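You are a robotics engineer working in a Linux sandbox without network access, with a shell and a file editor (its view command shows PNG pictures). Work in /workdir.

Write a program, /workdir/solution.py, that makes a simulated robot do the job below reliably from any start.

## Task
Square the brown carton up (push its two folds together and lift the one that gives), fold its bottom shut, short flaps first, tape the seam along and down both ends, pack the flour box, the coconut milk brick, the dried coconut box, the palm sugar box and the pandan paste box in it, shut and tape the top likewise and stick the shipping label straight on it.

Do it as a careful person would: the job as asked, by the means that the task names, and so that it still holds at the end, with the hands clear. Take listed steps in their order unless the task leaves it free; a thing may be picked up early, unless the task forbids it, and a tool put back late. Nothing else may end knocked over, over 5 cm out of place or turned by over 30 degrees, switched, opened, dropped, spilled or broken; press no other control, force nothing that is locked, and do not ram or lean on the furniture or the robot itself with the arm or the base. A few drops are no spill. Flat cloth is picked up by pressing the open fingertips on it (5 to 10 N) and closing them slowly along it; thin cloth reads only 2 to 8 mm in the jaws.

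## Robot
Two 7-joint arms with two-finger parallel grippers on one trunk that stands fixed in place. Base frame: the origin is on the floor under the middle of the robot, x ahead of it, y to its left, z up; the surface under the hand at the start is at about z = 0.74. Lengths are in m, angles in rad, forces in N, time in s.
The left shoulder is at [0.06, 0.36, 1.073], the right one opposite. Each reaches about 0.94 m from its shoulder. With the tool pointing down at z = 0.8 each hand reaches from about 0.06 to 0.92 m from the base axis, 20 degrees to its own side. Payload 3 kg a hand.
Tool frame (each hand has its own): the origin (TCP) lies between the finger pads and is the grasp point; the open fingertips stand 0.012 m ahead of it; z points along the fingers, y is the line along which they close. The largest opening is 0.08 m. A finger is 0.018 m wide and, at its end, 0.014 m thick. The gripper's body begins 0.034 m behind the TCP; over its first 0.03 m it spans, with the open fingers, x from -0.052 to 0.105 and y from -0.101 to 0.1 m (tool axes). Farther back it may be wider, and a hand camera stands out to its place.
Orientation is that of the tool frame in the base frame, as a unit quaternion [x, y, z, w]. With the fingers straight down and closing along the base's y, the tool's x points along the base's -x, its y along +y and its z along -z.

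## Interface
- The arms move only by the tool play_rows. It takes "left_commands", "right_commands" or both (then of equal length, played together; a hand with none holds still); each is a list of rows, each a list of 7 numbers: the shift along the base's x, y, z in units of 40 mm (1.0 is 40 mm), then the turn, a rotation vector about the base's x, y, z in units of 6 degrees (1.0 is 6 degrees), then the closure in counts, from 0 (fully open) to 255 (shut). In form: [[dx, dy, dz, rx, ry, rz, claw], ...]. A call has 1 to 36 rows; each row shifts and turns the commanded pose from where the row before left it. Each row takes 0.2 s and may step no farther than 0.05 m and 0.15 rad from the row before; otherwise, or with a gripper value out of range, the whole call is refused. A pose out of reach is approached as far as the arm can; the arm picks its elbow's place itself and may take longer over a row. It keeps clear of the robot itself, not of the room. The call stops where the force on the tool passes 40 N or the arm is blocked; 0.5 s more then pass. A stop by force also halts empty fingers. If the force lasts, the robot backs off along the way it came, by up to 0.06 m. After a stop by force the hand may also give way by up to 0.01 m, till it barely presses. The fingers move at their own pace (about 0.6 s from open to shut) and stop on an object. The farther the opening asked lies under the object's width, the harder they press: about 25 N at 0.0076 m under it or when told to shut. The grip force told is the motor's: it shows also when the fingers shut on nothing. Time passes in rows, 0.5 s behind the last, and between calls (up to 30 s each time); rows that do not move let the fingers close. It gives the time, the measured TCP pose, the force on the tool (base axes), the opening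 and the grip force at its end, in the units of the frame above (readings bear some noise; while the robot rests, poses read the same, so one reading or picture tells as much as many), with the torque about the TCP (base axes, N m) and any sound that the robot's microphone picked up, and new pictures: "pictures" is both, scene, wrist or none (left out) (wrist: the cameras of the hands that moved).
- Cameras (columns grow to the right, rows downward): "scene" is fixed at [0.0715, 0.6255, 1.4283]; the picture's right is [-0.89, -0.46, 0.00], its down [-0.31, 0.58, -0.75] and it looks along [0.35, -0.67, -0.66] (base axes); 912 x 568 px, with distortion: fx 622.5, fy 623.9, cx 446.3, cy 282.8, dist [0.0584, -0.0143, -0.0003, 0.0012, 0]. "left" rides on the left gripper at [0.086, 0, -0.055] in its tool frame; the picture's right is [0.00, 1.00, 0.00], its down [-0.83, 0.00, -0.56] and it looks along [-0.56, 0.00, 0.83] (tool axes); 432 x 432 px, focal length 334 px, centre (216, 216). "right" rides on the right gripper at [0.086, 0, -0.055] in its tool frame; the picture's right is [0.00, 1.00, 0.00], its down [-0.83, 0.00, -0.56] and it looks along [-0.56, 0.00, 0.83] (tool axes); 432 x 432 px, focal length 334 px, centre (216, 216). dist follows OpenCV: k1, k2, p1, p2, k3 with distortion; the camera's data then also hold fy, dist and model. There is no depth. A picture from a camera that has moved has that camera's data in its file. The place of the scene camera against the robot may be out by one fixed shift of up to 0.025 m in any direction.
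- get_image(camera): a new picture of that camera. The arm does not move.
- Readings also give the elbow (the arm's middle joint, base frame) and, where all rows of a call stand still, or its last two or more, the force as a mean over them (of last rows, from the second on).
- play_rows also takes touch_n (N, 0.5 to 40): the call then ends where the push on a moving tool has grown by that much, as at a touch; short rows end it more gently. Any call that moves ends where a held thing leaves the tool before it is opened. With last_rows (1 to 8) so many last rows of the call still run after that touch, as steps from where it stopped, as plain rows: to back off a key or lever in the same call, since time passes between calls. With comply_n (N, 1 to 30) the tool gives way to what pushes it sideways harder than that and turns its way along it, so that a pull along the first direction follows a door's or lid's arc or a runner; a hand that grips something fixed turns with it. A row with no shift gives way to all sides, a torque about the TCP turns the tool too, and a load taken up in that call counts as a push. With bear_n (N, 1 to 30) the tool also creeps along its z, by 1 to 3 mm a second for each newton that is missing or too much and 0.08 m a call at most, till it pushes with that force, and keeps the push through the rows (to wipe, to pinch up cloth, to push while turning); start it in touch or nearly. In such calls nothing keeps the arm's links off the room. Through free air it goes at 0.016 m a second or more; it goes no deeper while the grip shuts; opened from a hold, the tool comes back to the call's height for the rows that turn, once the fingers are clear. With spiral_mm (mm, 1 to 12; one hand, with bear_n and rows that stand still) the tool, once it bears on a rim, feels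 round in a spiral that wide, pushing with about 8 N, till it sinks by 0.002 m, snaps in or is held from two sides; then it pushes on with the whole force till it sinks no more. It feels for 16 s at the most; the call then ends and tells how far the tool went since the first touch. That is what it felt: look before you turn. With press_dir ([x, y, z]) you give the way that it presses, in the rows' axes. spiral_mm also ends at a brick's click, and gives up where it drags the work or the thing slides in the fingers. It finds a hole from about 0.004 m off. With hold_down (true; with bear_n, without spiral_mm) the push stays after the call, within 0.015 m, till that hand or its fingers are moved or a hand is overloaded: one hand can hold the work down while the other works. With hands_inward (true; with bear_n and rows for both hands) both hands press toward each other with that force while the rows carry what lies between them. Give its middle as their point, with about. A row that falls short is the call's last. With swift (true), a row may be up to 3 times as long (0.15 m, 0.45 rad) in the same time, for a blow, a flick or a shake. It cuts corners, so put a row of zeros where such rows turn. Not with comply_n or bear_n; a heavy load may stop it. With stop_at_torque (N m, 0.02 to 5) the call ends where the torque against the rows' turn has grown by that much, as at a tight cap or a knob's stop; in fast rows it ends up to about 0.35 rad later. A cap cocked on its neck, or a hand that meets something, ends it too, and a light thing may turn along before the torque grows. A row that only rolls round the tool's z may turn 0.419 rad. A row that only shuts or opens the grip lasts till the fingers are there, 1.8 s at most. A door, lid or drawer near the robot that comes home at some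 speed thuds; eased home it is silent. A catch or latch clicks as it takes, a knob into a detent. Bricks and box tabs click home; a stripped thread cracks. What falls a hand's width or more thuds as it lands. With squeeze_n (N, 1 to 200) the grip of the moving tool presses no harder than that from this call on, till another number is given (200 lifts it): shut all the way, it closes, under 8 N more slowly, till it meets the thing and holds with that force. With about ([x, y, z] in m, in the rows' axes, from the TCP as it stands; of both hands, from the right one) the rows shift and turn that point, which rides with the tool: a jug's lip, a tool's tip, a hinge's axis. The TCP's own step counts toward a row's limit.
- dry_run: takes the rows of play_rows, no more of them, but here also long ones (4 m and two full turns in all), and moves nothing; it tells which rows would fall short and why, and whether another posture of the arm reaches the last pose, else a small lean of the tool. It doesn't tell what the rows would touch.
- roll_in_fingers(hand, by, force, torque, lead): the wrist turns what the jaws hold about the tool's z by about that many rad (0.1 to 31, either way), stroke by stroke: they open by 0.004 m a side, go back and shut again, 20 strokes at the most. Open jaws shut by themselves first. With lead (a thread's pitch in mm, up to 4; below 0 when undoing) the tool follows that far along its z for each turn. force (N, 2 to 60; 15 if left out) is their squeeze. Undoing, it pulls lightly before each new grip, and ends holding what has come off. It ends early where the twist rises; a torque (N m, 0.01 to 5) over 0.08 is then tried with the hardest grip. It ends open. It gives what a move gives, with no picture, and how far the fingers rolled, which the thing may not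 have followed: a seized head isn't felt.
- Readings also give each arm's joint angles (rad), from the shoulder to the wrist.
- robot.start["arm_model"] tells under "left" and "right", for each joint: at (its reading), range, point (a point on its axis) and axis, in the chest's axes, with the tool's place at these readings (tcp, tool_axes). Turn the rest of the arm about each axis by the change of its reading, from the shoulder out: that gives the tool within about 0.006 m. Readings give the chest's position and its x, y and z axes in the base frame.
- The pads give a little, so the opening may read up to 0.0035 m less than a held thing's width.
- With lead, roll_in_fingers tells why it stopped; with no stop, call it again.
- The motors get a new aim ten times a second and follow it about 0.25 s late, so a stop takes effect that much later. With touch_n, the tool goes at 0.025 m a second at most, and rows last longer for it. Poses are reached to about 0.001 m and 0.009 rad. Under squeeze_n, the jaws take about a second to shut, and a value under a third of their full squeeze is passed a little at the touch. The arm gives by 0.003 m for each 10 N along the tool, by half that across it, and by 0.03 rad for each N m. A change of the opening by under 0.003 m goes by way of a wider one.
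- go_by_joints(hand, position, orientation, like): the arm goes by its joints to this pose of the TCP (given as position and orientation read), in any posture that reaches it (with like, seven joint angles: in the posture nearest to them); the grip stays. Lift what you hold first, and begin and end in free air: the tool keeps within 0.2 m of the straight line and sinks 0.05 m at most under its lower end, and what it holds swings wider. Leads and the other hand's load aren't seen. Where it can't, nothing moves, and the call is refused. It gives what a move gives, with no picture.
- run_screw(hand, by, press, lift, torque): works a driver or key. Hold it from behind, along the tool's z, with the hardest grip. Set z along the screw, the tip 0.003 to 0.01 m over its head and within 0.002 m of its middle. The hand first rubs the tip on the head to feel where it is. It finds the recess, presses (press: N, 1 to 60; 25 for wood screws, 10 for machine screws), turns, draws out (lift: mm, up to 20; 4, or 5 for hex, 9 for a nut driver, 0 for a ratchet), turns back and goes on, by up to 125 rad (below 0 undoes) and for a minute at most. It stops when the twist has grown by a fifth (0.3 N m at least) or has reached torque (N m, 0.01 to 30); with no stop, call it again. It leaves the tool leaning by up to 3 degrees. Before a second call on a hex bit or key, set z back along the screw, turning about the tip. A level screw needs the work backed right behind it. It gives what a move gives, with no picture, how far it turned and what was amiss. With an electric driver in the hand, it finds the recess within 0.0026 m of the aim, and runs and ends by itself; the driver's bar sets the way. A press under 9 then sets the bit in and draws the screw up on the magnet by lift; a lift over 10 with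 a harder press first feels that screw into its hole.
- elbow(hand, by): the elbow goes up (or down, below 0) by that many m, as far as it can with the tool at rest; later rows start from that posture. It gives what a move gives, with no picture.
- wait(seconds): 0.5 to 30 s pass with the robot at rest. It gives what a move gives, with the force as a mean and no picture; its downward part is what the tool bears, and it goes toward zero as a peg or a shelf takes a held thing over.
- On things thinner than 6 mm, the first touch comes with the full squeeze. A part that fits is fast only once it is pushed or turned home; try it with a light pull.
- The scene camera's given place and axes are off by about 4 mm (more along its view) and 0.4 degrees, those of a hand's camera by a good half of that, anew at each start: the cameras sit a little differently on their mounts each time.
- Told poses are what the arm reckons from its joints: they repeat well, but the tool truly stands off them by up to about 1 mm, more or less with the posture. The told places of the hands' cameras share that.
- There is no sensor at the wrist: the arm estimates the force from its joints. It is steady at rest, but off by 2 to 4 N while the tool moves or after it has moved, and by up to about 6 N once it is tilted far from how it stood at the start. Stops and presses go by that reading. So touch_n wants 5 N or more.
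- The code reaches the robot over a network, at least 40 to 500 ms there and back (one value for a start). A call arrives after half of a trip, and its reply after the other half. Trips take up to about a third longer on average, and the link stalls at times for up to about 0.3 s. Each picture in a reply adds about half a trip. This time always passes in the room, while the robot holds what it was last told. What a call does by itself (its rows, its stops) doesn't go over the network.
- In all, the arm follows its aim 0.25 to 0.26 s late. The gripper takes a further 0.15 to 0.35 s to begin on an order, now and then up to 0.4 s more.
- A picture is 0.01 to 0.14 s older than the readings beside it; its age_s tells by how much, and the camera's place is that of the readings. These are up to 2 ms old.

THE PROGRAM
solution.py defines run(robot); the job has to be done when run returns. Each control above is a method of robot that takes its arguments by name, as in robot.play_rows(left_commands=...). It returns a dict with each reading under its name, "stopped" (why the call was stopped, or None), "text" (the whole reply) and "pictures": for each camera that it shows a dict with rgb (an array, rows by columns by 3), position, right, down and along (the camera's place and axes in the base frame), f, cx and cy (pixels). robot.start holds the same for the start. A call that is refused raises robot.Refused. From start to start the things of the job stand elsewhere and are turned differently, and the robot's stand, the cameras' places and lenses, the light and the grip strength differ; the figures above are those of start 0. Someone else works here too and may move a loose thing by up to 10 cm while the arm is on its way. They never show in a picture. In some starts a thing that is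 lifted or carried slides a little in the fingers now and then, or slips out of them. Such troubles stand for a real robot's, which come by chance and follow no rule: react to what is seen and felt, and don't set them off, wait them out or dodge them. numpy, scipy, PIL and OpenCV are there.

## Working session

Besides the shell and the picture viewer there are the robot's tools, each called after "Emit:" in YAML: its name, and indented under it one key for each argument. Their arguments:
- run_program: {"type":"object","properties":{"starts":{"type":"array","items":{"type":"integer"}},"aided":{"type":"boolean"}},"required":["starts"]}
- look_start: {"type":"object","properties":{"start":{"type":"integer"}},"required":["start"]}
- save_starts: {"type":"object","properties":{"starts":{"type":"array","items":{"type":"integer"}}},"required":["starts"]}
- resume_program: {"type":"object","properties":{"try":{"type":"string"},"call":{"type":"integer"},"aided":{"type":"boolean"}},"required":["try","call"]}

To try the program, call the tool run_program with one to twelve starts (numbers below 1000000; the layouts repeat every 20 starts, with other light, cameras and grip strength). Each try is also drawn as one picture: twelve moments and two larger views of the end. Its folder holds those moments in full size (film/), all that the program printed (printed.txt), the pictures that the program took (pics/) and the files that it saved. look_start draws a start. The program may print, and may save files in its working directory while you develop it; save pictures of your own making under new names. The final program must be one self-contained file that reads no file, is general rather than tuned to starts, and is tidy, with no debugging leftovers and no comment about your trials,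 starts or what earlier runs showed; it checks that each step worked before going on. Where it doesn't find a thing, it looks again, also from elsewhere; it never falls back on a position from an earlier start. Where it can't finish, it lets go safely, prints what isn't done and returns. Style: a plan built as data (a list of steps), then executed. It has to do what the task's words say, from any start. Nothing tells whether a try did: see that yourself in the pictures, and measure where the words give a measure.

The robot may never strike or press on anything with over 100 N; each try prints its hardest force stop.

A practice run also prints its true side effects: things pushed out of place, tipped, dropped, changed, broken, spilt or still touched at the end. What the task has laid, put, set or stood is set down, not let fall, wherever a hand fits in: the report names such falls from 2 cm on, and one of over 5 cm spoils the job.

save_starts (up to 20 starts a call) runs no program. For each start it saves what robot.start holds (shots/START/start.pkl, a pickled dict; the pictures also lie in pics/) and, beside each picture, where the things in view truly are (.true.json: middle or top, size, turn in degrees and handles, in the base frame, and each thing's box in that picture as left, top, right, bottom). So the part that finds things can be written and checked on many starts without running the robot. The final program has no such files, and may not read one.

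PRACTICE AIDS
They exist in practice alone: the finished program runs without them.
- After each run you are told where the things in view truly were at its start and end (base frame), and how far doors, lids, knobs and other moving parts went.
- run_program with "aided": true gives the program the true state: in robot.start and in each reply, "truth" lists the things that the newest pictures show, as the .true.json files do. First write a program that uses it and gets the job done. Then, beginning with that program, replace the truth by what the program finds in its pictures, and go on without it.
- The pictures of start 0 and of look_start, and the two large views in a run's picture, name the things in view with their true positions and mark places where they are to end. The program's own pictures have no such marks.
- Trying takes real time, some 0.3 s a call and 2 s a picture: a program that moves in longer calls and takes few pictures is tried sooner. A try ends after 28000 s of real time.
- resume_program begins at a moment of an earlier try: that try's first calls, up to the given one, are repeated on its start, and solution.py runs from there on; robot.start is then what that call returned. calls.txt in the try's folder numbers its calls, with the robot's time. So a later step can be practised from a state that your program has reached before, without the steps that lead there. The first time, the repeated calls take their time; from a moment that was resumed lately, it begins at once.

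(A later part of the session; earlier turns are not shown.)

Emit:
run_program:
  starts: [38,48,36,21,107,44,30,35]
  aided: true

```text
start 38: the program ran to its end; ended at 401 s after 132 calls; force stops 0; side effects: none; picture: runs/080_start38/film.png
truly, at the start (base frame, m): brown carton middle [0.531, -0.1, 0.742], turned -88.0 degrees; flour box middle [0.605, 0.11, 0.76], turned -105.0 degrees; brown carton inside top [0.486, -0.101, 0.828], turned -88.0 degrees; coconut milk brick middle [0.468, 0.104, 0.758], turned 115.0 degrees; dried coconut box middle [0.778, -0.045, 0.759], turned -89.0 degrees; palm sugar box middle [0.747, -0.161, 0.757], turned -101.0 degrees; pandan paste box middle [0.518, 0.242, 0.757], turned 15.0 degrees; shipping label middle [0.742, 0.184, 0.815], turned -97.0 degrees; brown carton back wall middle [0.536, -0.27, 0.752], turned to 178.0 degrees (shut 90.0, open 0.0); brown carton back bottom flap middle [0.443, -0.273, 0.752], turned to 0.0 degrees (shut 90.0, open 0.0); brown carton right wall middle [0.537, -0.305, 0.745], turned to 2.0 degrees (shut 90.0, open 0.0); brown carton right bottom flap middle [0.448, -0.308, 0.745], turned to -0.0 degrees (shut 90.0, open 0.0); brown carton back top flap middle [0.63, -0.267, 0.752], turned to 0.0 degrees (shut 90.0, open 0.0); brown carton right top flap middle [0.627, -0.302, 0.745], turned to -0.0 degrees (shut 90.0, open 0.0); brown carton front bottom flap middle [0.437, -0.103, 0.742], turned to 0.0 degrees (shut 90.0, open 0.0); brown carton left wall middle [0.53, -0.065, 0.749], turned to 2.0 degrees (shut 90.0, open 0.0)
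truly, at the end (base frame, m): brown carton middle [0.53, -0.071, 0.742], turned -90.0 degrees; flour box middle [0.606, 0.111, 0.76], turned -105.0 degrees; brown carton inside top [0.485, -0.071, 0.828], turned -90.0 degrees; coconut milk brick middle [0.468, 0.104, 0.758], turned 115.0 degrees; dried coconut box middle [0.778, -0.045, 0.759], turned -89.0 degrees; palm sugar box middle [0.747, -0.161, 0.757], turned -101.0 degrees; pandan paste box middle [0.518, 0.242, 0.757], turned 15.0 degrees; shipping label middle [0.742, 0.184, 0.815], turned -97.0 degrees; red tape gun middle [0.429, -0.526, 0.767], turned 85.0 degrees; crank handle middle [0.491, 0.376, 0.753], turned 0.0 degrees; thumb nut middle [0.463, 0.473, 0.754], turned 90.0 degrees; brown carton right bottom flap middle [0.44, -0.276, 0.745], turned to -0.1 degrees (shut 90.0, open 0.0); wooden pusher middle [0.603, 0.325, 0.781], turned -90.0 degrees; brown carton back bottom flap middle [0.436, -0.241, 0.751], turned to 0.4 degrees (shut 90.0, open 0.0); brown carton right wall middle [0.53, -0.277, 0.745], turned to 2.0 degrees (shut 90.0, open 0.0); thumb nut middle [0.463, 0.535, 0.754], turned 90.0 degrees
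truly, parts that move: brown carton back wall turns from 90 (shut) to 0 (open) degrees: 178 at the start, 178 to 178 on the way, 178 at the end; brown carton back bottom flap turns from 90 (shut) to 0 (open) degrees: 0 at the start, 0 to 0.4 on the way, 0.4 at the end; brown carton right wall turns from 90 (shut) to 0 (open) degrees: 2 at the start, 2 to 2 on the way, 2 at the end; brown carton right bottom flap turns from 90 (shut) to 0 (open) degrees: -0 at the start, -0.1 to -0 on the way, -0.1 at the end; brown carton back top flap turns from 90 (shut) to 0 (open) degrees: 0 at the start, -0.2 to 0 on the way, -0.2 at the end; brown carton right top flap turns from 90 (shut) to 0 (open) degrees: -0 at the start, -0 to 0.2 on the way, 0.2 at the end; brown carton front bottom flap turns from 90 (shut) to 0 (open) degrees: 0 at the start, 0 to 0 on the way, 0 at the end; brown carton left wall turns from 90 (shut) to 0 (open) degrees: 2 at the start, 2 to 2 on the way, 2 at the end

start 48: the program ran to its end; ended at 406 s after 137 calls; force stops 0; side effects: none; picture: runs/080_start48/film.png
truly, at the start (base frame, m): flour box middle [0.577, 0.158, 0.76], turned 115.0 degrees; brown carton inside top [0.538, -0.1, 0.828], turned -90.0 degrees; coconut milk brick middle [0.461, 0.242, 0.758], turned 30.0 degrees; dried coconut box middle [0.771, -0.055, 0.759], turned -92.0 degrees; palm sugar box middle [0.771, -0.295, 0.757], turned -87.0 degrees; pandan paste box middle [0.711, 0.087, 0.757], turned -15.0 degrees; shipping label middle [0.703, 0.19, 0.815], turned -90.0 degrees; brown carton back wall middle [0.583, -0.27, 0.752], turned to 178.0 degrees (shut 90.0, open 0.0); brown carton right wall middle [0.583, -0.305, 0.745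], turned to 2.0 degrees (shut 90.0, open 0.0); brown carton back bottom flap middle [0.489, -0.27, 0.752], turned to 0.0 degrees (shut 90.0, open 0.0); brown carton back top flap middle [0.677, -0.27, 0.752], turned to 0.0 degrees (shut 90.0, open 0.0); brown carton right bottom flap middle [0.493, -0.305, 0.745], turned to -0.0 degrees (shut 90.0, open 0.0); brown carton right top flap middle [0.673, -0.305, 0.745], turned to -0.0 degrees (shut 90.0, open 0.0); wooden pusher middle [0.603, 0.325, 0.781], turned -90.0 degrees; label feeder middle [0.729, 0.19, 0.777], turned -90.0 degrees; brown carton front bottom flap middle [0.489, -0.1, 0.742], turned to 0.0 degrees (shut 90.0, open 0.0)
truly, at the end (base frame, m): brown carton middle [0.583, -0.1, 0.744], turned -90.0 degrees; flour box middle [0.577, 0.158, 0.76], turned 115.0 degrees; brown carton inside top [0.538, -0.102, 0.831], turned -90.0 degrees; coconut milk brick middle [0.461, 0.242, 0.758], turned 30.0 degrees; dried coconut box middle [0.771, -0.055, 0.759], turned -92.0 degrees; palm sugar box middle [0.771, -0.295, 0.757], turned -87.0 degrees; pandan paste box middle [0.711, 0.087, 0.757], turned -15.0 degrees; shipping label middle [0.703, 0.19, 0.815], turned -90.0 degrees; red tape gun middle [0.487, -0.503, 0.767], turned 53.0 degrees; crank handle middle [0.49, 0.376, 0.753], turned 0.0 degrees; thumb nut middle [0.463, 0.473, 0.754], turned 90.0 degrees; brown carton right bottom flap middle [0.493, -0.305, 0.743], turned to 0.0 degrees (shut 90.0, open 0.0); brown carton back bottom flap middle [0.489, -0.27, 0.75], turned to 0.1 degrees (shut 90.0, open 0.0); wooden pusher middle [0.603, 0.325, 0.781], turned -90.0 degrees; brown carton right wall middle [0.583, -0.305, 0.743], turned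 to 2.0 degrees (shut 90.0, open 0.0); brown carton back wall middle [0.583, -0.27, 0.75], turned to 178.0 degrees (shut 90.0, open 0.0)
truly, parts that move: brown carton back wall turns from 90 (shut) to 0 (open) degrees: 178 at the start, 178 to 178 on the way, 178 at the end; brown carton right wall turns from 90 (shut) to 0 (open) degrees: 2 at the start, 2 to 2 on the way, 2 at the end; brown carton back bottom flap turns from 90 (shut) to 0 (open) degrees: 0 at the start, 0 to 0.1 on the way, 0.1 at the end; brown carton back top flap turns from 90 (shut) to 0 (open) degrees: 0 at the start, 0 to 0.1 on the way, 0.1 at the end; brown carton right bottom flap turns from 90 (shut) to 0 (open) degrees: -0 at the start, -0 to -0 on the way, 0 at the end; brown carton right top flap turns from 90 (shut) to 0 (open) degrees: -0 at the start, -0 to -0 on the way, 0 at the end; brown carton front bottom flap turns from 90 (shut) to 0 (open) degrees: 0 at the start, 0 to 0 on the way, -0 at the end; brown carton left bottom flap turns from 90 (shut) to 0 (open) degrees: 0 at the start, 0 to 0.2 on the way, 0.2 at the end

start 36: the program ran to its end; ended at 536 s after 201 calls; force stops 0; side effects: kit gun on the floor; picture: runs/080_start36/film.png
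truly, at the start (base frame, m): flour box middle [0.407, 0.086, 0.76], turned 8.0 degrees; brown carton inside top [0.392, -0.098, 0.828], turned -92.0 degrees; coconut milk brick middle [0.363, 0.185, 0.758], turned 46.0 degrees; dried coconut box middle [0.614, -0.023, 0.759], turned -104.0 degrees; palm sugar box middle [0.621, -0.345, 0.757], turned 18.0 degrees; pandan paste box middle [0.324, 0.291, 0.757], turned 13.0 degrees; shipping label middle [0.688, 0.117, 0.815], turned -51.0 degrees; label feeder middle [0.708, 0.133, 0.777], turned -51.0 degrees; wooden pusher middle [0.453, 0.325, 0.781], turned -90.0 degrees; carton leaflet middle [0.777, -0.179, 0.873], turned -90.0 degrees; brown carton back top flap middle [0.525, -0.273, 0.752], turned to 0.0 degrees (shut 90.0, open 0.0); brown carton right top flap middle [0.52, -0.308, 0.745], turned to -0.0 degrees (shut 90.0, open 0.0); brown carton front top flap middle [0.53, -0.103, 0.742], turned to 0.0 degrees (shut 90.0, open 0.0); brown carton back wall middle [0.431, -0.27, 0.752], turned to 178.0 degrees (shut 90.0, open 0.0); brown carton left top flap middle [0.528, -0.068, 0.749], turned to 0.0 degrees (shut 90.0, open 0.0); brown carton right wall middle [0.43, -0.305, 0.745], turned to 2.0 degrees (shut 90.0, open 0.0)
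truly, at the end (base frame, m): brown carton middle [0.437, -0.1, 0.742], turned -92.0 degrees; flour box middle [0.407, 0.086, 0.76], turned 8.0 degrees; brown carton inside top [0.392, -0.098, 0.828], turned -92.0 degrees; coconut milk brick middle [0.363, 0.185, 0.758], turned 46.0 degrees; dried coconut box middle [0.614, -0.023, 0.759], turned -104.0 degrees; palm sugar box middle [0.621, -0.344, 0.757], turned 18.0 degrees; pandan paste box middle [0.324, 0.291, 0.757], turned 13.0 degrees; shipping label middle [0.688, 0.117, 0.815], turned -51.0 degrees; wooden pusher middle [0.453, 0.325, 0.781], turned -90.0 degrees; crank handle middle [0.34, 0.376, 0.753], turned 0.0 degrees; brown carton right wall middle [0.43, -0.305, 0.745], turned to 2.0 degrees (shut 90.0, open 0.0); brown carton back wall middle [0.431, -0.27, 0.752], turned to 178.0 degrees (shut 90.0, open 0.0); thumb nut middle [0.313, 0.473, 0.754], turned 90.0 degrees; brown carton right bottom flap middle [0.34, -0.302, 0.745], turned to -0.0 degrees (shut 90.0, open 0.0); brown carton right top flap middle [0.52, -0.308, 0.745], turned to -0.0 degrees (shut 90.0, open 0.0); brown carton back bottom flap middle [0.337, -0.267, 0.752], turned to 0.0 degrees (shut 90.0, open 0.0)
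truly, parts that move: brown carton back top flap turns from 90 (shut) to 0 (open) degrees: 0 at the start, 0 to 0 on the way, 0 at the end; brown carton right top flap turns from 90 (shut) to 0 (open) degrees: -0 at the start, -0 to -0 on the way, -0 at the end; brown carton front top flap turns from 90 (shut) to 0 (open) degrees: 0 at the start, 0 to 0 on the way, 0 at the end; brown carton back wall turns from 90 (shut) to 0 (open) degrees: 178 at the start, 178 to 178 on the way, 178 at the end; brown carton left top flap turns from 90 (shut) to 0 (open) degrees: 0 at the start, 0 to 0 on the way, 0 at the end; brown carton right wall turns from 90 (shut) to 0 (open) degrees: 2 at the start, 2 to 2 on the way, 2 at the end; brown carton left wall turns from 90 (shut) to 0 (open) degrees: 2 at the start, 2 to 2 on the way, 2 at the end; brown carton left bottom flap turns from 90 (shut) to 0 (open) degrees: 0 at the start, 0 to 0 on the way, 0 at the end

start 21: the program did not end by itself; ended at 533 s after 179 calls; force stops 0; side effects: serbet was pushed out of place; picture: runs/080_start21/film.png
truly, at the start (base frame, m): brown carton middle [0.393, -0.028, 0.742], turned -77.0 degrees; flour box middle [0.44, 0.188, 0.76], turned 25.0 degrees; brown carton inside top [0.349, -0.038, 0.828], turned -77.0 degrees; coconut milk brick middle [0.408, 0.327, 0.758], turned -126.0 degrees; dried coconut box middle [0.617, -0.025, 0.759], turned -64.0 degrees; palm sugar box middle [0.624, -0.247, 0.757], turned 1.0 degrees; pandan paste box middle [0.576, 0.155, 0.757], turned 167.0 degrees; shipping label middle [0.62, 0.295, 0.815], turned -74.0 degrees; brown carton back top flap middle [0.522, -0.173, 0.752], turned to 0.0 degrees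 (shut 90.0, open 0.0); brown carton back wall middle [0.431, -0.193, 0.752], turned to 178.0 degrees (shut 90.0, open 0.0); label feeder middle [0.645, 0.302, 0.777], turned -74.0 degrees; brown carton back bottom flap middle [0.339, -0.214, 0.752], turned to 0.0 degrees (shut 90.0, open 0.0); red tape gun middle [0.457, -0.385, 0.769], turned 11.0 degrees; wooden pusher middle [0.453, 0.425, 0.781], turned -90.0 degrees; brown carton left top flap middle [0.473, 0.027, 0.749], turned to 0.0 degrees (shut 90.0, open 0.0); brown carton front top flap middle [0.484, -0.007, 0.742], turned to 0.0 degrees (shut 90.0, open 0.0)
truly, at the end (base frame, m): brown carton middle [0.394, -0.025, 0.746], turned -78.0 degrees; flour box middle [0.44, 0.188, 0.76], turned 25.0 degrees; brown carton inside top [0.351, -0.038, 0.833], turned -78.0 degrees; coconut milk brick middle [0.408, 0.327, 0.758], turned -126.0 degrees; dried coconut box middle [0.617, -0.025, 0.759], turned -64.0 degrees; palm sugar box middle [0.624, -0.247, 0.757], turned 1.0 degrees; pandan paste box middle [0.576, 0.155, 0.757], turned 167.0 degrees; shipping label middle [0.62, 0.295, 0.815], turned -74.0 degrees; red tape gun middle [0.345, -0.357, 0.769], turned 42.0 degrees; brown carton back bottom flap middle [0.338, -0.211, 0.75], turned to 0.4 degrees (shut 90.0, open 0.0); brown carton back wall middle [0.43, -0.192, 0.75], turned to 178.0 degrees (shut 90.0, open 0.0); brown carton back top flap middle [0.521, -0.172, 0.75], turned to 0.2 degrees (shut 90.0, open 0.0); wooden pusher middle [0.453, 0.425, 0.781], turned -90.0 degrees; crank handle middle [0.341, 0.476, 0.753], turned 0.0 degrees; label feeder middle [0.645, 0.302, 0.777], turned -74.0 degrees; brown carton front bottom flap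 middle [0.303, -0.045, 0.746], turned to 0.2 degrees (shut 90.0, open 0.0)
truly, parts that move: brown carton back top flap turns from 90 (shut) to 0 (open) degrees: 0 at the start, 0 to 0.2 on the way, 0.2 at the end; brown carton back wall turns from 90 (shut) to 0 (open) degrees: 178 at the start, 178 to 178 on the way, 178 at the end; brown carton back bottom flap turns from 90 (shut) to 0 (open) degrees: 0 at the start, 0 to 0.4 on the way, 0.4 at the end; brown carton left top flap turns from 90 (shut) to 0 (open) degrees: 0 at the start, 0 to 0.2 on the way, 0.2 at the end; brown carton front top flap turns from 90 (shut) to 0 (open) degrees: 0 at the start, -0.1 to 0 on the way, -0.1 at the end; brown carton left wall turns from 90 (shut) to 0 (open) degrees: 2 at the start, 2 to 2 on the way, 2 at the end; brown carton left bottom flap turns from 90 (shut) to 0 (open) degrees: 0 at the start, 0 to 0.1 on the way, 0.1 at the end; brown carton front bottom flap turns from 90 (shut) to 0 (open) degrees: 0 at the start, 0 to 0.2 on the way, 0.2 at the end

start 107: the program ran to its end; ended at 381 s after 127 calls; force stops 0; side effects: none; picture: runs/080_start107/film.png
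truly, at the start (base frame, m): brown carton middle [0.433, -0.049, 0.742], turned -93.0 degrees; flour box middle [0.463, 0.167, 0.76], turned 174.0 degrees; brown carton inside top [0.388, -0.046, 0.828], turned -93.0 degrees; coconut milk brick middle [0.472, 0.273, 0.758], turned 147.0 degrees; dried coconut box middle [0.663, -0.008, 0.759], turned -99.0 degrees; palm sugar box middle [0.662, -0.243, 0.757], turned -94.0 degrees; pandan paste box middle [0.644, 0.097, 0.757], turned -15.0 degrees; shipping label middle [0.619, 0.264, 0.815], turned -105.0 degrees; wooden pusher middle [0.503, 0.375, 0.781], turned -90.0 degrees; label feeder middle [0.644, 0.258, 0.777], turned -105.0 degrees; brown carton back top flap middle [0.519, -0.223, 0.752], turned to 0.0 degrees (shut 90.0, open 0.0); carton leaflet middle [0.827, -0.112, 0.873], turned -89.0 degrees; brown carton back wall middle [0.425, -0.218, 0.752], turned to 178.0 degrees (shut 90.0, open 0.0); brown carton front top flap middle [0.527, -0.053, 0.742], turned to 0.0 degrees (shut 90.0, open 0.0); brown carton left top flap middle [0.525, -0.018, 0.749], turned to 0.0 degrees (shut 90.0, open 0.0); grater frame middle [0.573, 0.61, 0.812], turned -90.0 degrees
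truly, at the end (base frame, m): brown carton middle [0.433, -0.049, 0.742], turned -93.0 degrees; flour box middle [0.463, 0.167, 0.76], turned 174.0 degrees; brown carton inside top [0.388, -0.046, 0.828], turned -93.0 degrees; coconut milk brick middle [0.472, 0.273, 0.758], turned 147.0 degrees; dried coconut box middle [0.663, -0.008, 0.759], turned -99.0 degrees; palm sugar box middle [0.662, -0.243, 0.757], turned -94.0 degrees; pandan paste box middle [0.644, 0.097, 0.757], turned -15.0 degrees; shipping label middle [0.619, 0.264, 0.815], turned -105.0 degrees; wooden pusher middle [0.503, 0.375, 0.781], turned -90.0 degrees; red tape gun middle [0.513, -0.476, 0.769], turned 11.0 degrees; brown carton right wall middle [0.423, -0.253, 0.745], turned to 2.0 degrees (shut 90.0, open 0.0); brown carton right top flap middle [0.513, -0.258, 0.745], turned to -0.0 degrees (shut 90.0, open 0.0); brown carton back wall middle [0.425, -0.218, 0.752], turned to 178.0 degrees (shut 90.0, open 0.0); brown carton right bottom flap middle [0.334, -0.249, 0.745], turned to -0.0 degrees (shut 90.0, open 0.0); brown carton back top flap middle [0.519, -0.223, 0.752], turned to 0.0 degrees (shut 90.0, open 0.0); brown carton back bottom flap middle [0.331, -0.214, 0.752], turned to 0.0 degrees (shut 90.0, open 0.0)
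truly, parts that move: brown carton back top flap turns from 90 (shut) to 0 (open) degrees: 0 at the start, 0 to 0 on the way, 0 at the end; brown carton back wall turns from 90 (shut) to 0 (open) degrees: 178 at the start, 178 to 178 on the way, 178 at the end; brown carton front top flap turns from 90 (shut) to 0 (open) degrees: 0 at the start, 0 to 0 on the way, 0 at the end; brown carton left top flap turns from 90 (shut) to 0 (open) degrees: 0 at the start, 0 to 0 on the way, 0 at the end; brown carton back bottom flap turns from 90 (shut) to 0 (open) degrees: 0 at the start, 0 to 0 on the way, 0 at the end; brown carton left wall turns from 90 (shut) to 0 (open) degrees: 2 at the start, 2 to 2 on the way, 2 at the end; brown carton front bottom flap turns from 90 (shut) to 0 (open) degrees: 0 at the start, 0 to 0 on the way, 0 at the end; brown carton left bottom flap turns from 90 (shut) to 0 (open) degrees: 0 at the start, 0 to 0 on the way, 0 at the end

start 44: the program ran to its end; ended at 437 s after 154 calls; force stops 0; side effects: none; picture: runs/080_start44/film.png
truly, at the start (base frame, m): flour box middle [0.556, 0.106, 0.76], turned 20.0 degrees; brown carton inside top [0.473, -0.103, 0.828], turned -90.0 degrees; coconut milk brick middle [0.492, 0.274, 0.758], turned -14.0 degrees; dried coconut box middle [0.75, 0.028, 0.759], turned -112.0 degrees; palm sugar box middle [0.741, -0.165, 0.757], turned 2.0 degrees; pandan paste box middle [0.663, 0.21, 0.757], turned -151.0 degrees; shipping label middle [0.79, 0.185, 0.815], turned -59.0 degrees; wooden pusher middle [0.603, 0.325, 0.781], turned -90.0 degrees; crank handle middle [0.49, 0.376, 0.753], turned 0.0 degrees; label feeder middle [0.813, 0.198, 0.777], turned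 -59.0 degrees; brown carton back wall middle [0.518, -0.273, 0.752], turned to 178.0 degrees (shut 90.0, open 0.0); thumb nut middle [0.463, 0.473, 0.754], turned 90.0 degrees; brown carton back bottom flap middle [0.424, -0.273, 0.752], turned to 0.0 degrees (shut 90.0, open 0.0); brown carton right wall middle [0.518, -0.309, 0.745], turned to 2.0 degrees (shut 90.0, open 0.0); grater frame middle [0.673, 0.56, 0.812], turned -90.0 degrees; brown carton back top flap middle [0.612, -0.273, 0.752], turned to 0.0 degrees (shut 90.0, open 0.0)
truly, at the end (base frame, m): brown carton middle [0.498, -0.102, 0.742], turned -86.0 degrees; flour box middle [0.556, 0.106, 0.76], turned 20.0 degrees; coconut milk brick middle [0.492, 0.274, 0.758], turned -14.0 degrees; dried coconut box middle [0.75, 0.028, 0.759], turned -112.0 degrees; palm sugar box middle [0.741, -0.165, 0.757], turned 2.0 degrees; pandan paste box middle [0.663, 0.21, 0.757], turned -151.0 degrees; shipping label middle [0.79, 0.185, 0.815], turned -59.0 degrees; crank handle middle [0.49, 0.376, 0.753], turned 0.0 degrees; brown carton right bottom flap middle [0.423, -0.313, 0.745], turned to -0.1 degrees (shut 90.0, open 0.0); thumb nut middle [0.463, 0.473, 0.754], turned 90.0 degrees; brown carton back bottom flap middle [0.416, -0.278, 0.751], turned to 0.4 degrees (shut 90.0, open 0.0); brown carton right wall middle [0.513, -0.306, 0.745], turned to 2.0 degrees (shut 90.0, open 0.0); wooden pusher middle [0.603, 0.325, 0.781], turned -90.0 degrees; brown carton back wall middle [0.51, -0.271, 0.752], turned to 178.0 degrees (shut 90.0, open 0.0); brown carton right top flap middle [0.602, -0.3, 0.745], turned to -0.0 degrees (shut 90.0, open 0.0); red tape gun middle [0.649, -0.476, 0.769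], turned 13.0 degrees
truly, parts that move: brown carton back wall turns from 90 (shut) to 0 (open) degrees: 178 at the start, 178 to 178 on the way, 178 at the end; brown carton back bottom flap turns from 90 (shut) to 0 (open) degrees: 0 at the start, 0 to 0.4 on the way, 0.4 at the end; brown carton right wall turns from 90 (shut) to 0 (open) degrees: 2 at the start, 2 to 2 on the way, 2 at the end; brown carton back top flap turns from 90 (shut) to 0 (open) degrees: 0 at the start, -0.3 to 0.4 on the way, 0.4 at the end; brown carton left bottom flap turns from 90 (shut) to 0 (open) degrees: 0 at the start, 0 to 0 on the way, 0 at the end; brown carton front bottom flap turns from 90 (shut) to 0 (open) degrees: 0 at the start, 0 to 0 on the way, 0 at the end; brown carton left wall turns from 90 (shut) to 0 (open) degrees: 2 at the start, 2 to 2 on the way, 2 at the end; brown carton right top flap turns from 90 (shut) to 0 (open) degrees: -0 at the start, -0 to 0.4 on the way, -0 at the end

start 30: the program ran to its end; ended at 406 s after 132 calls; force stops 0; side effects: none; picture: runs/080_start30/film.png
truly, at the start (base frame, m): flour box middle [0.35, 0.127, 0.76], turned 179.0 degrees; brown carton inside top [0.338, -0.054, 0.828], turned -79.0 degrees; coconut milk brick middle [0.302, 0.239, 0.758], turned -61.0 degrees; dried coconut box middle [0.591, 0.019, 0.759], turned -94.0 degrees; palm sugar box middle [0.633, -0.125, 0.757], turned -95.0 degrees; pandan paste box middle [0.496, 0.251, 0.757], turned -80.0 degrees; shipping label middle [0.58, 0.181, 0.815], turned -100.0 degrees; label feeder middle [0.605, 0.176, 0.777], turned -100.0 degrees; wooden pusher middle [0.453, 0.375, 0.781], turned -90.0 degrees; carton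 leaflet middle [0.783, -0.136, 0.873], turned -90.0 degrees; brown carton back top flap middle [0.507, -0.194, 0.752], turned to 0.0 degrees (shut 90.0, open 0.0); brown carton right top flap middle [0.51, -0.229, 0.745], turned to -0.0 degrees (shut 90.0, open 0.0); red tape gun middle [0.491, -0.453, 0.769], turned 17.0 degrees; brown carton left top flap middle [0.463, 0.006, 0.749], turned to 0.0 degrees (shut 90.0, open 0.0); brown carton right wall middle [0.422, -0.247, 0.745], turned to 2.0 degrees (shut 90.0, open 0.0); brown carton back wall middle [0.415, -0.212, 0.752], turned to 178.0 degrees (shut 90.0, open 0.0)
truly, at the end (base frame, m): brown carton middle [0.385, -0.036, 0.742], turned -81.0 degrees; flour box middle [0.35, 0.127, 0.76], turned 179.0 degrees; brown carton inside top [0.341, -0.043, 0.828], turned -81.0 degrees; coconut milk brick middle [0.302, 0.239, 0.758], turned -61.0 degrees; dried coconut box middle [0.591, 0.019, 0.759], turned -94.0 degrees; palm sugar box middle [0.633, -0.125, 0.757], turned -95.0 degrees; pandan paste box middle [0.496, 0.251, 0.757], turned -80.0 degrees; shipping label middle [0.58, 0.181, 0.815], turned -100.0 degrees; wooden pusher middle [0.453, 0.375, 0.781], turned -90.0 degrees; red tape gun middle [0.346, -0.486, 0.767], turned 55.0 degrees; crank handle middle [0.34, 0.426, 0.753], turned 0.0 degrees; brown carton right wall middle [0.416, -0.239, 0.745], turned to 2.0 degrees (shut 90.0, open 0.0); thumb nut middle [0.313, 0.523, 0.754], turned 90.0 degrees; brown carton right bottom flap middle [0.327, -0.252, 0.745], turned to -0.0 degrees (shut 90.0, open 0.0); brown carton back wall middle [0.41, -0.204, 0.752], turned to 178.0 degrees (shut 90.0, open 0.0); brown carton right top flap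 middle [0.505, -0.225, 0.745], turned to -0.0 degrees (shut 90.0, open 0.0)
truly, parts that move: brown carton back top flap turns from 90 (shut) to 0 (open) degrees: 0 at the start, 0 to 0 on the way, 0 at the end; brown carton right top flap turns from 90 (shut) to 0 (open) degrees: -0 at the start, -0 to -0 on the way, -0 at the end; brown carton left top flap turns from 90 (shut) to 0 (open) degrees: 0 at the start, 0 to 0 on the way, 0 at the end; brown carton right wall turns from 90 (shut) to 0 (open) degrees: 2 at the start, 2 to 2 on the way, 2 at the end; brown carton back wall turns from 90 (shut) to 0 (open) degrees: 178 at the start, 178 to 178 on the way, 178 at the end; brown carton back bottom flap turns from 90 (shut) to 0 (open) degrees: 0 at the start, 0 to 0 on the way, 0 at the end; brown carton left wall turns from 90 (shut) to 0 (open) degrees: 2 at the start, 2 to 2 on the way, 2 at the end; brown carton front top flap turns from 90 (shut) to 0 (open) degrees: 0 at the start, 0 to 0 on the way, 0 at the end

start 35: the program ran to its end; ended at 391 s after 129 calls; force stops 0; side effects: none; picture: runs/080_start35/film.png
truly, at the start (base frame, m): brown carton middle [0.422, 0.001, 0.742], turned -88.0 degrees; flour box middle [0.41, 0.194, 0.76], turned -149.0 degrees; brown carton inside top [0.378, -0.001, 0.828], turned -88.0 degrees; coconut milk brick middle [0.4, 0.323, 0.758], turned -96.0 degrees; dried coconut box middle [0.61, 0.089, 0.759], turned -82.0 degrees; palm sugar box middle [0.668, -0.136, 0.757], turned -88.0 degrees; pandan paste box middle [0.599, 0.252, 0.757], turned 89.0 degrees; shipping label middle [0.688, 0.222, 0.815], turned -88.0 degrees; brown carton back top flap middle [0.522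, -0.166, 0.752], turned to 0.0 degrees (shut 90.0, open 0.0); brown carton back wall middle [0.428, -0.169, 0.752], turned to 178.0 degrees (shut 90.0, open 0.0); brown carton front top flap middle [0.516, 0.004, 0.742], turned to 0.0 degrees (shut 90.0, open 0.0); brown carton left top flap middle [0.511, 0.039, 0.749], turned to 0.0 degrees (shut 90.0, open 0.0); brown carton left wall middle [0.421, 0.036, 0.749], turned to 2.0 degrees (shut 90.0, open 0.0); brown carton right top flap middle [0.519, -0.201, 0.745], turned to -0.0 degrees (shut 90.0, open 0.0); brown carton right wall middle [0.429, -0.204, 0.745], turned to 2.0 degrees (shut 90.0, open 0.0); wooden pusher middle [0.503, 0.425, 0.781], turned -90.0 degrees
truly, at the end (base frame, m): flour box middle [0.41, 0.194, 0.76], turned -149.0 degrees; brown carton inside top [0.378, -0.001, 0.828], turned -88.0 degrees; coconut milk brick middle [0.4, 0.323, 0.758], turned -96.0 degrees; dried coconut box middle [0.61, 0.089, 0.759], turned -82.0 degrees; palm sugar box middle [0.668, -0.136, 0.757], turned -88.0 degrees; pandan paste box middle [0.599, 0.252, 0.757], turned 89.0 degrees; shipping label middle [0.688, 0.222, 0.815], turned -88.0 degrees; red tape gun middle [0.488, -0.375, 0.769], turned 11.0 degrees; wooden pusher middle [0.503, 0.425, 0.781], turned -90.0 degrees; crank handle middle [0.391, 0.476, 0.753], turned 0.0 degrees; brown carton right wall middle [0.429, -0.204, 0.745], turned to 2.0 degrees (shut 90.0, open 0.0); thumb nut middle [0.363, 0.573, 0.754], turned 90.0 degrees; brown carton right bottom flap middle [0.339, -0.207, 0.745], turned to -0.0 degrees (shut 90.0, open 0.0); brown carton right top flap middle [0.519, -0.201, 0.745], turned to -0.0 degrees (shut 90.0,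 open 0.0); brown carton back wall middle [0.428, -0.169, 0.752], turned to 178.0 degrees (shut 90.0, open 0.0); brown carton back bottom flap middle [0.334, -0.172, 0.752], turned to 0.0 degrees (shut 90.0, open 0.0)
truly, parts that move: brown carton back top flap turns from 90 (shut) to 0 (open) degrees: 0 at the start, 0 to 0 on the way, 0 at the end; brown carton back wall turns from 90 (shut) to 0 (open) degrees: 178 at the start, 178 to 178 on the way, 178 at the end; brown carton front top flap turns from 90 (shut) to 0 (open) degrees: 0 at the start, 0 to 0 on the way, 0 at the end; brown carton left top flap turns from 90 (shut) to 0 (open) degrees: 0 at the start, 0 to 0 on the way, 0 at the end; brown carton left wall turns from 90 (shut) to 0 (open) degrees: 2 at the start, 2 to 2 on the way, 2 at the end; brown carton right top flap turns from 90 (shut) to 0 (open) degrees: -0 at the start, -0 to -0 on the way, -0 at the end; brown carton right wall turns from 90 (shut) to 0 (open) degrees: 2 at the start, 2 to 2 on the way, 2 at the end; brown carton back bottom flap turns from 90 (shut) to 0 (open) degrees: 0 at the start, 0 to 0 on the way, 0 at the end
```

```bash
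cd /workdir; for s in 38 107 44 35; do echo == $s; tail -n +11 runs/080_start$s/log.txt | grep -v -E "STOPPED.*as was asked|gun in hand" | sed -E "s/\|L [^|]*//; s/\{'name': 'red tape gun', //; s/'size': [^]]*\], //; s/'foot_top_z': [^]]*\], //" | cut -c1-170 | head -42; done
```

```text
== 38
30 drop #6 t=7 real=20
   gun 1.36 @ 510 -523 14 err -2.6 -0.1 0.7 z 29 (s5)
  [gun gripped] #15 |R 540 -517 771 F 2 3 -2 w22
   rolls 0: 0.33 | 180: 0.66 | 90: 0.23 | -90: 0.32 176
   gun 0.66 @ 400 -618 85 err -4.9 -0.2 -0.0 z 27 (s9)
   rolls 0: 0.33 | 180: 0.66 | 90: 0.25 | -90: 0.24 176
   gun 0.66 @ 400 -618 85 err -4.9 -0.2 -0.0 z 27 (s11)
   rolls 0: 0.28 | 180: 0.58 | 90: 0.24 | -90: 0.26 176
   gun 0.58 @ 400 -619 86 err -4.8 -0.9 0.6 z 27 (s16)
   rolls 0: 0.33 | 180: 0.66 | 90: 0.25 | -90: 0.26 176
   gun 0.66 @ 400 -618 85 err -4.8 0.3 0.0 z 27 (s18)
TROUBLE ['take_gun:1294', 'fetch_gun:1280', 'find_fallen_gun:1235'] the fallen gun is not to be seen
  [trouble] #55 |R 543 -542 989 F 1 4 -2 w80
   rolls 0: 0.34 | 180: 0.66 | 90: 0.27 | -90: 0.33 176
   gun 0.66 @ 400 -618 85 err -4.9 0.1 -0.0 z 27 (s22)
   rolls 0: 0.33 | 180: 0.66 | 90: 0.26 | -90: 0.29 176
   gun 0.66 @ 400 -618 85 err -4.9 0.1 -0.0 z 27 (s24)
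   rolls 0: 0.29 | 180: 0.58 | 90: 0.24 | -90: 0.27 176
   gun 0.58 @ 400 -619 86 err -5.0 -1.0 0.6 z 27 (s29)
   rolls 0: 0.33 | 180: 0.66 | 90: 0.25 | -90: 0.28 176
   gun 0.66 @ 400 -618 85 err -5.0 -0.2 0.0 z 27 (s31)
TROUBLE ['take_gun:1294', 'fetch_gun:1280', 'find_fallen_gun:1235'] the fallen gun is not to be seen
  [trouble] #89 |R 543 -541 990 F 1 4 -0 w80
   rolls 0: 0.32 | 180: 0.65 | 90: 0.27 | -90: 0.33 176
   gun 0.65 @ 400 -618 85 err -4.9 -0.3 -0.0 z 27 (s35)
   rolls 0: 0.34 | 180: 0.67 | 90: 0.25 | -90: 0.24 176
   gun 0.67 @ 400 -618 85 err -4.9 -0.3 -0.0 z 27 (s37)
   rolls 0: 0.29 | 180: 0.60 | 90: 0.24 | -90: 0.26 176
   gun 0.60 @ 400 -619 86 err -4.8 -0.7 0.6 z 27 (s42)
   rolls 0: 0.34 | 180: 0.67 | 90: 0.25 | -90: 0.28 176
   gun 0.67 @ 400 -618 85 err -4.8 -0.3 -0.0 z 27 (s44)
TROUBLE ['take_gun:1294', 'fetch_gun:1280', 'find_fallen_gun:1235'] the fallen gun is not to be seen
  [trouble] #123 |R 543 -539 989 F 3 2 -0 w80
99 end #132 t=400 real=472
== 107
30 drop #6 t=8 real=21
   gun 1.38 @ 420 -509 10 err -2.7 -0.5 0.4 z 29 (s5)
  [gun gripped] #15 |R 451 -504 771 F 2 -0 1 w22
   rolls 0: 0.57 | 180: 0.42 | 90: 0.66 | -90: 0.87 90
   gun 0.87 @ 529 -652 63 err 5.6 7.8 1.4 !! z 50 (s9)
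   butt -90 0 15 511 -687 757
  [butt gripped] #41 |R 513 -687 758 F 1 -0 7 w34 thud
  [hanging] #42 |R 512 -687 1159 F 1 -1 -1 w34
      'centre': [0.522, -0.666, 1.031], 'yaw': 64.0, 'tilt': 90, 'handles': [[0.516, -0.678, 1.126]]}
  [above] #44 |R 649 -479 1059 F 2 0 -3 w34
      'centre': [0.666, -0.479, 0.926], 'yaw': 1.0, 'tilt': 90, 'handles': [[0.657, -0.479, 1.021]]}
  [stood 262] #46 |R 649 -479 1000 F -0 0 -2 w34
  [laid] #47 |R 387 -480 802 F 2 -0 3 w34
   rolls 0: 1.26 | 180: 0.23 | 90: 0.54 | -90: 0.45 0
   gun 1.26 @ 431 -484 -19 err -2.2 -0.4 0.5 z 29 (s15)
   gun 1.33 @ 429 -483 -19 err -3.8 1.0 0.2 z 29 (s16)
  [gun gripped] #64 |R 458 -494 771 F 1 -0 2 w22
31 drop #67 t=194 real=218
   rolls 0: 1.09 | 180: 0.32 | 90: 0.34 | -90: 0.34 0
   gun 1.09 @ 658 -650 53 err -0.1 -0.4 1.9 z 29 (s20)
   butt 0 0 15 633 -684 769
  [butt gripped] #94 |R 633 -684 769 F 1 -1 2 w22 thud
  [hanging] #95 |R 552 -684 1160 F -0 -2 -2 w22
      'centre': [0.548, -0.66, 1.02], 'yaw': 55.0, 'tilt': 82, 'handles': [[0.554, -0.682, 1.112]]}
  [above] #97 |R 649 -509 1059 F 2 1 -3 w22
      'centre': [0.665, -0.491, 0.914], 'yaw': 1.0, 'tilt': 81, 'handles': [[0.651, -0.509, 1.007]]}
  [stood 300] #99 |R 648 -510 1038 F 2 2 -2 w22
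  [laid] #101 |R 349 -510 773 F 2 -3 5 w22
   rolls 0: 1.28 | 180: 0.33 | 90: 0.50 | -90: 0.46 0
   gun 1.28 @ 396 -512 0 err -1.4 -0.7 0.4 z 29 (s26)
   gun 1.35 @ 394 -511 0 err -2.6 -0.3 0.4 z 29 (s27)
  [gun gripped] #118 |R 425 -511 771 F 0 0 1 w22
  [gun down] #124 |R 452 -505 775 F 1 0 -1 w22
99 end #127 t=381 real=408
== 44
   shear 2 0.38 0.16 0.15 0.19 0.14 0.11 0.11 0.14 0.12
   carton 0.38 @ 517 -104 -90 err -0.8 -1.4 -0.1  bW=178 lW=2 rW=2 (s6)
   shear 2 0.55 0.29 0.19 0.17 0.15 0.16 0.21 0.17 0.13 0.13 0.21 0.19 0.18 0.14 0.14 0.12 0.13 0.11 0.11 0.11 0.12 0.10 0.12
   carton 0.55 @ 518 -104 -90 err -0.4 -1.0 -0.1  bW=178 lW=2 rW=2 (s7)
30 drop #11 t=25 real=33
   gun 1.37 @ 560 -515 13 err -3.2 -1.2 0.8 z 29 (s8)
  [gun gripped] #20 |R 590 -509 771 F -1 2 -0 w22
   rolls 0: 0.52 | 180: 0.44 | 90: 0.99 | -90: 1.10 90
   gun 1.10 @ 543 -669 64 err -2.5 2.6 -1.0 z 49 (s12)
   butt -90 0 15 525 -705 757
  [butt gripped] #46 |R 525 -704 757 F 1 2 -0 w34 thud thud
  [hanging] #47 |R 525 -704 1160 F 0 1 -5 w34
      'centre': [0.533, -0.685, 1.024], 'yaw': 65.0, 'tilt': 90, 'handles': [[0.528, -0.696, 1.119]]}
  [above] #49 |R 788 -484 1059 F -1 2 -5 w34
      'centre': [0.805, -0.483, 0.919], 'yaw': 1.0, 'tilt': 90, 'handles': [[0.795, -0.483, 1.014]]}
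  [stood 266] #51 |R 788 -484 1004 F 0 2 -4 w34
  [laid] #52 |R 521 -486 803 F 1 2 -1 w34
   rolls 0: 1.33 | 180: 0.24 | 90: 0.64 | -90: 0.55 0
   gun 1.33 @ 566 -504 -22 err -1.9 0.0 0.3 z 29 (s18)
   gun 1.36 @ 566 -503 -22 err -2.1 0.6 0.4 z 29 (s19)
  [gun gripped] #69 |R 595 -515 772 F 0 1 -0 w22
STOPPED stopped in row 10 (right hand): the held thing left the tool; the commanded pose is now the measured one
TROUBLE ['take_gun:1304', 'go:185', 'path:170'] stopped in row 10 (right hand): the held thing left the tool; the commanded pose is now the measured one
  [trouble] #70 |R 601 -518 833 F 0 2 0 w14
   rolls 0: 1.32 | 180: 0.24 | 90: 0.65 | -90: 0.53 0
   gun 1.32 @ 566 -501 -23 err -1.9 -0.3 0.2 z 29 (s23)
   gun 1.36 @ 566 -500 -23 err -2.5 0.7 0.1 z 29 (s24)
  [gun gripped] #91 |R 594 -513 772 F 1 0 1 w22
31 drop #94 t=259 real=282
   rolls 0: 1.22 | 180: 0.22 | 90: 0.46 | -90: 0.51 1
   gun 1.22 @ 670 -530 71 err 0.3 -0.4 0.7 z 30 (s28)
   butt 0 0 15 656 -570 769
  [butt gripped] #121 |R 656 -570 769 F -0 2 -0 w22
  [hanging] #122 |R 650 -570 1159 F 2 1 -5 w22
      'centre': [0.641, -0.547, 1.02], 'yaw': 70.0, 'tilt': 81, 'handles': [[0.652, -0.567, 1.113]]}
  [above] #124 |R 788 -515 1059 F -0 2 -5 w22
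      'centre': [0.807, -0.498, 0.917], 'yaw': 0.0, 'tilt': 80, 'handles': [[0.791, -0.515, 1.009]]}
  [stood 297] #126 |R 788 -515 1035 F 1 2 -3 w22
  [laid] #128 |R 490 -515 774 F -1 2 4 w22
   rolls 0: 1.35 | 180: 0.29 | 90: 0.60 | -90: 0.52 0
   gun 1.35 @ 535 -516 -0 err -2.5 -0.3 -0.2 z 29 (s34)
   gun 1.37 @ 534 -516 -0 err -3.1 -0.3 -0.0 z 29 (s35)
== 35
30 drop #6 t=8 real=19
   gun 1.38 @ 397 -414 12 err -2.2 0.2 0.6 z 29 (s5)
  [gun gripped] #15 |R 428 -408 770 F 1 -0 -1 w22
   rolls 0: 0.34 | 180: 0.76 | 90: 0.23 | -90: 0.31 180
   gun 0.76 @ 423 -628 81 err -1.5 1.3 1.2 z 29 (s9)
   butt 180 180 15 416 -669 758
  [butt gripped] #41 |R 416 -670 759 F -1 1 -0 w22 thud
  [hanging] #42 |R 416 -670 1160 F 0 -1 -9 w22
      'centre': [0.434, -0.658, 1.022], 'yaw': 86.0, 'tilt': 93, 'handles': [[0.417, -0.661, 1.115]]}
  [above] #45 |R 624 -415 1059 F 1 2 -6 w22
      'centre': [0.641, -0.398, 0.915], 'yaw': -1.0, 'tilt': 80, 'handles': [[0.625, -0.415, 1.007]]}
  [stood 299] #47 |R 625 -415 1037 F 1 1 -2 w22
  [laid] #49 |R 382 -427 773 F 2 -1 4 w22 j4:0.11
   rolls 0: 1.36 | 180: 0.31 | 90: 0.61 | -90: 0.53 0
   gun 1.36 @ 430 -427 1 err -0.9 1.2 0.5 z 29 (s15)
   gun 1.36 @ 429 -427 1 err -1.9 0.8 0.5 z 29 (s16)
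  [gun gripped] #66 |R 460 -427 771 F 1 -0 -1 w22
31 drop #69 t=206 real=230
   rolls 0: 1.30 | 180: 0.54 | 90: 0.55 | -90: 0.60 0
   gun 1.30 @ 459 -612 25 err -1.6 0.9 0.5 z 29 (s20)
   butt 0 0 15 421 -630 769
  [butt gripped] #96 |R 422 -630 768 F 1 1 -1 w22 thud
  [hanging] #97 |R 422 -630 1158 F 0 2 -7 w22
      'centre': [0.435, -0.606, 1.022], 'yaw': 24.0, 'tilt': 80, 'handles': [[0.427, -0.628, 1.114]]}
  [above] #99 |R 625 -414 1058 F 2 1 -6 w22
      'centre': [0.645, -0.397, 0.917], 'yaw': 0.0, 'tilt': 81, 'handles': [[0.63, -0.414, 1.009]]}
  [stood 296] #101 |R 625 -415 1034 F 0 1 -5 w22
  [laid] #103 |R 383 -426 771 F 3 -1 3 w22
   rolls 0: 1.37 | 180: 0.31 | 90: 0.60 | -90: 0.52 0
   gun 1.37 @ 430 -425 0 err -1.9 0.8 0.3 z 29 (s26)
   gun 1.36 @ 429 -425 0 err -3.3 0.8 0.3 z 29 (s27)
  [gun gripped] #120 |R 460 -424 771 F 1 -1 -0 w22
  [gun down] #126 |R 427 -406 773 F 0 2 -0 w22
99 end #129 t=391 real=421
```

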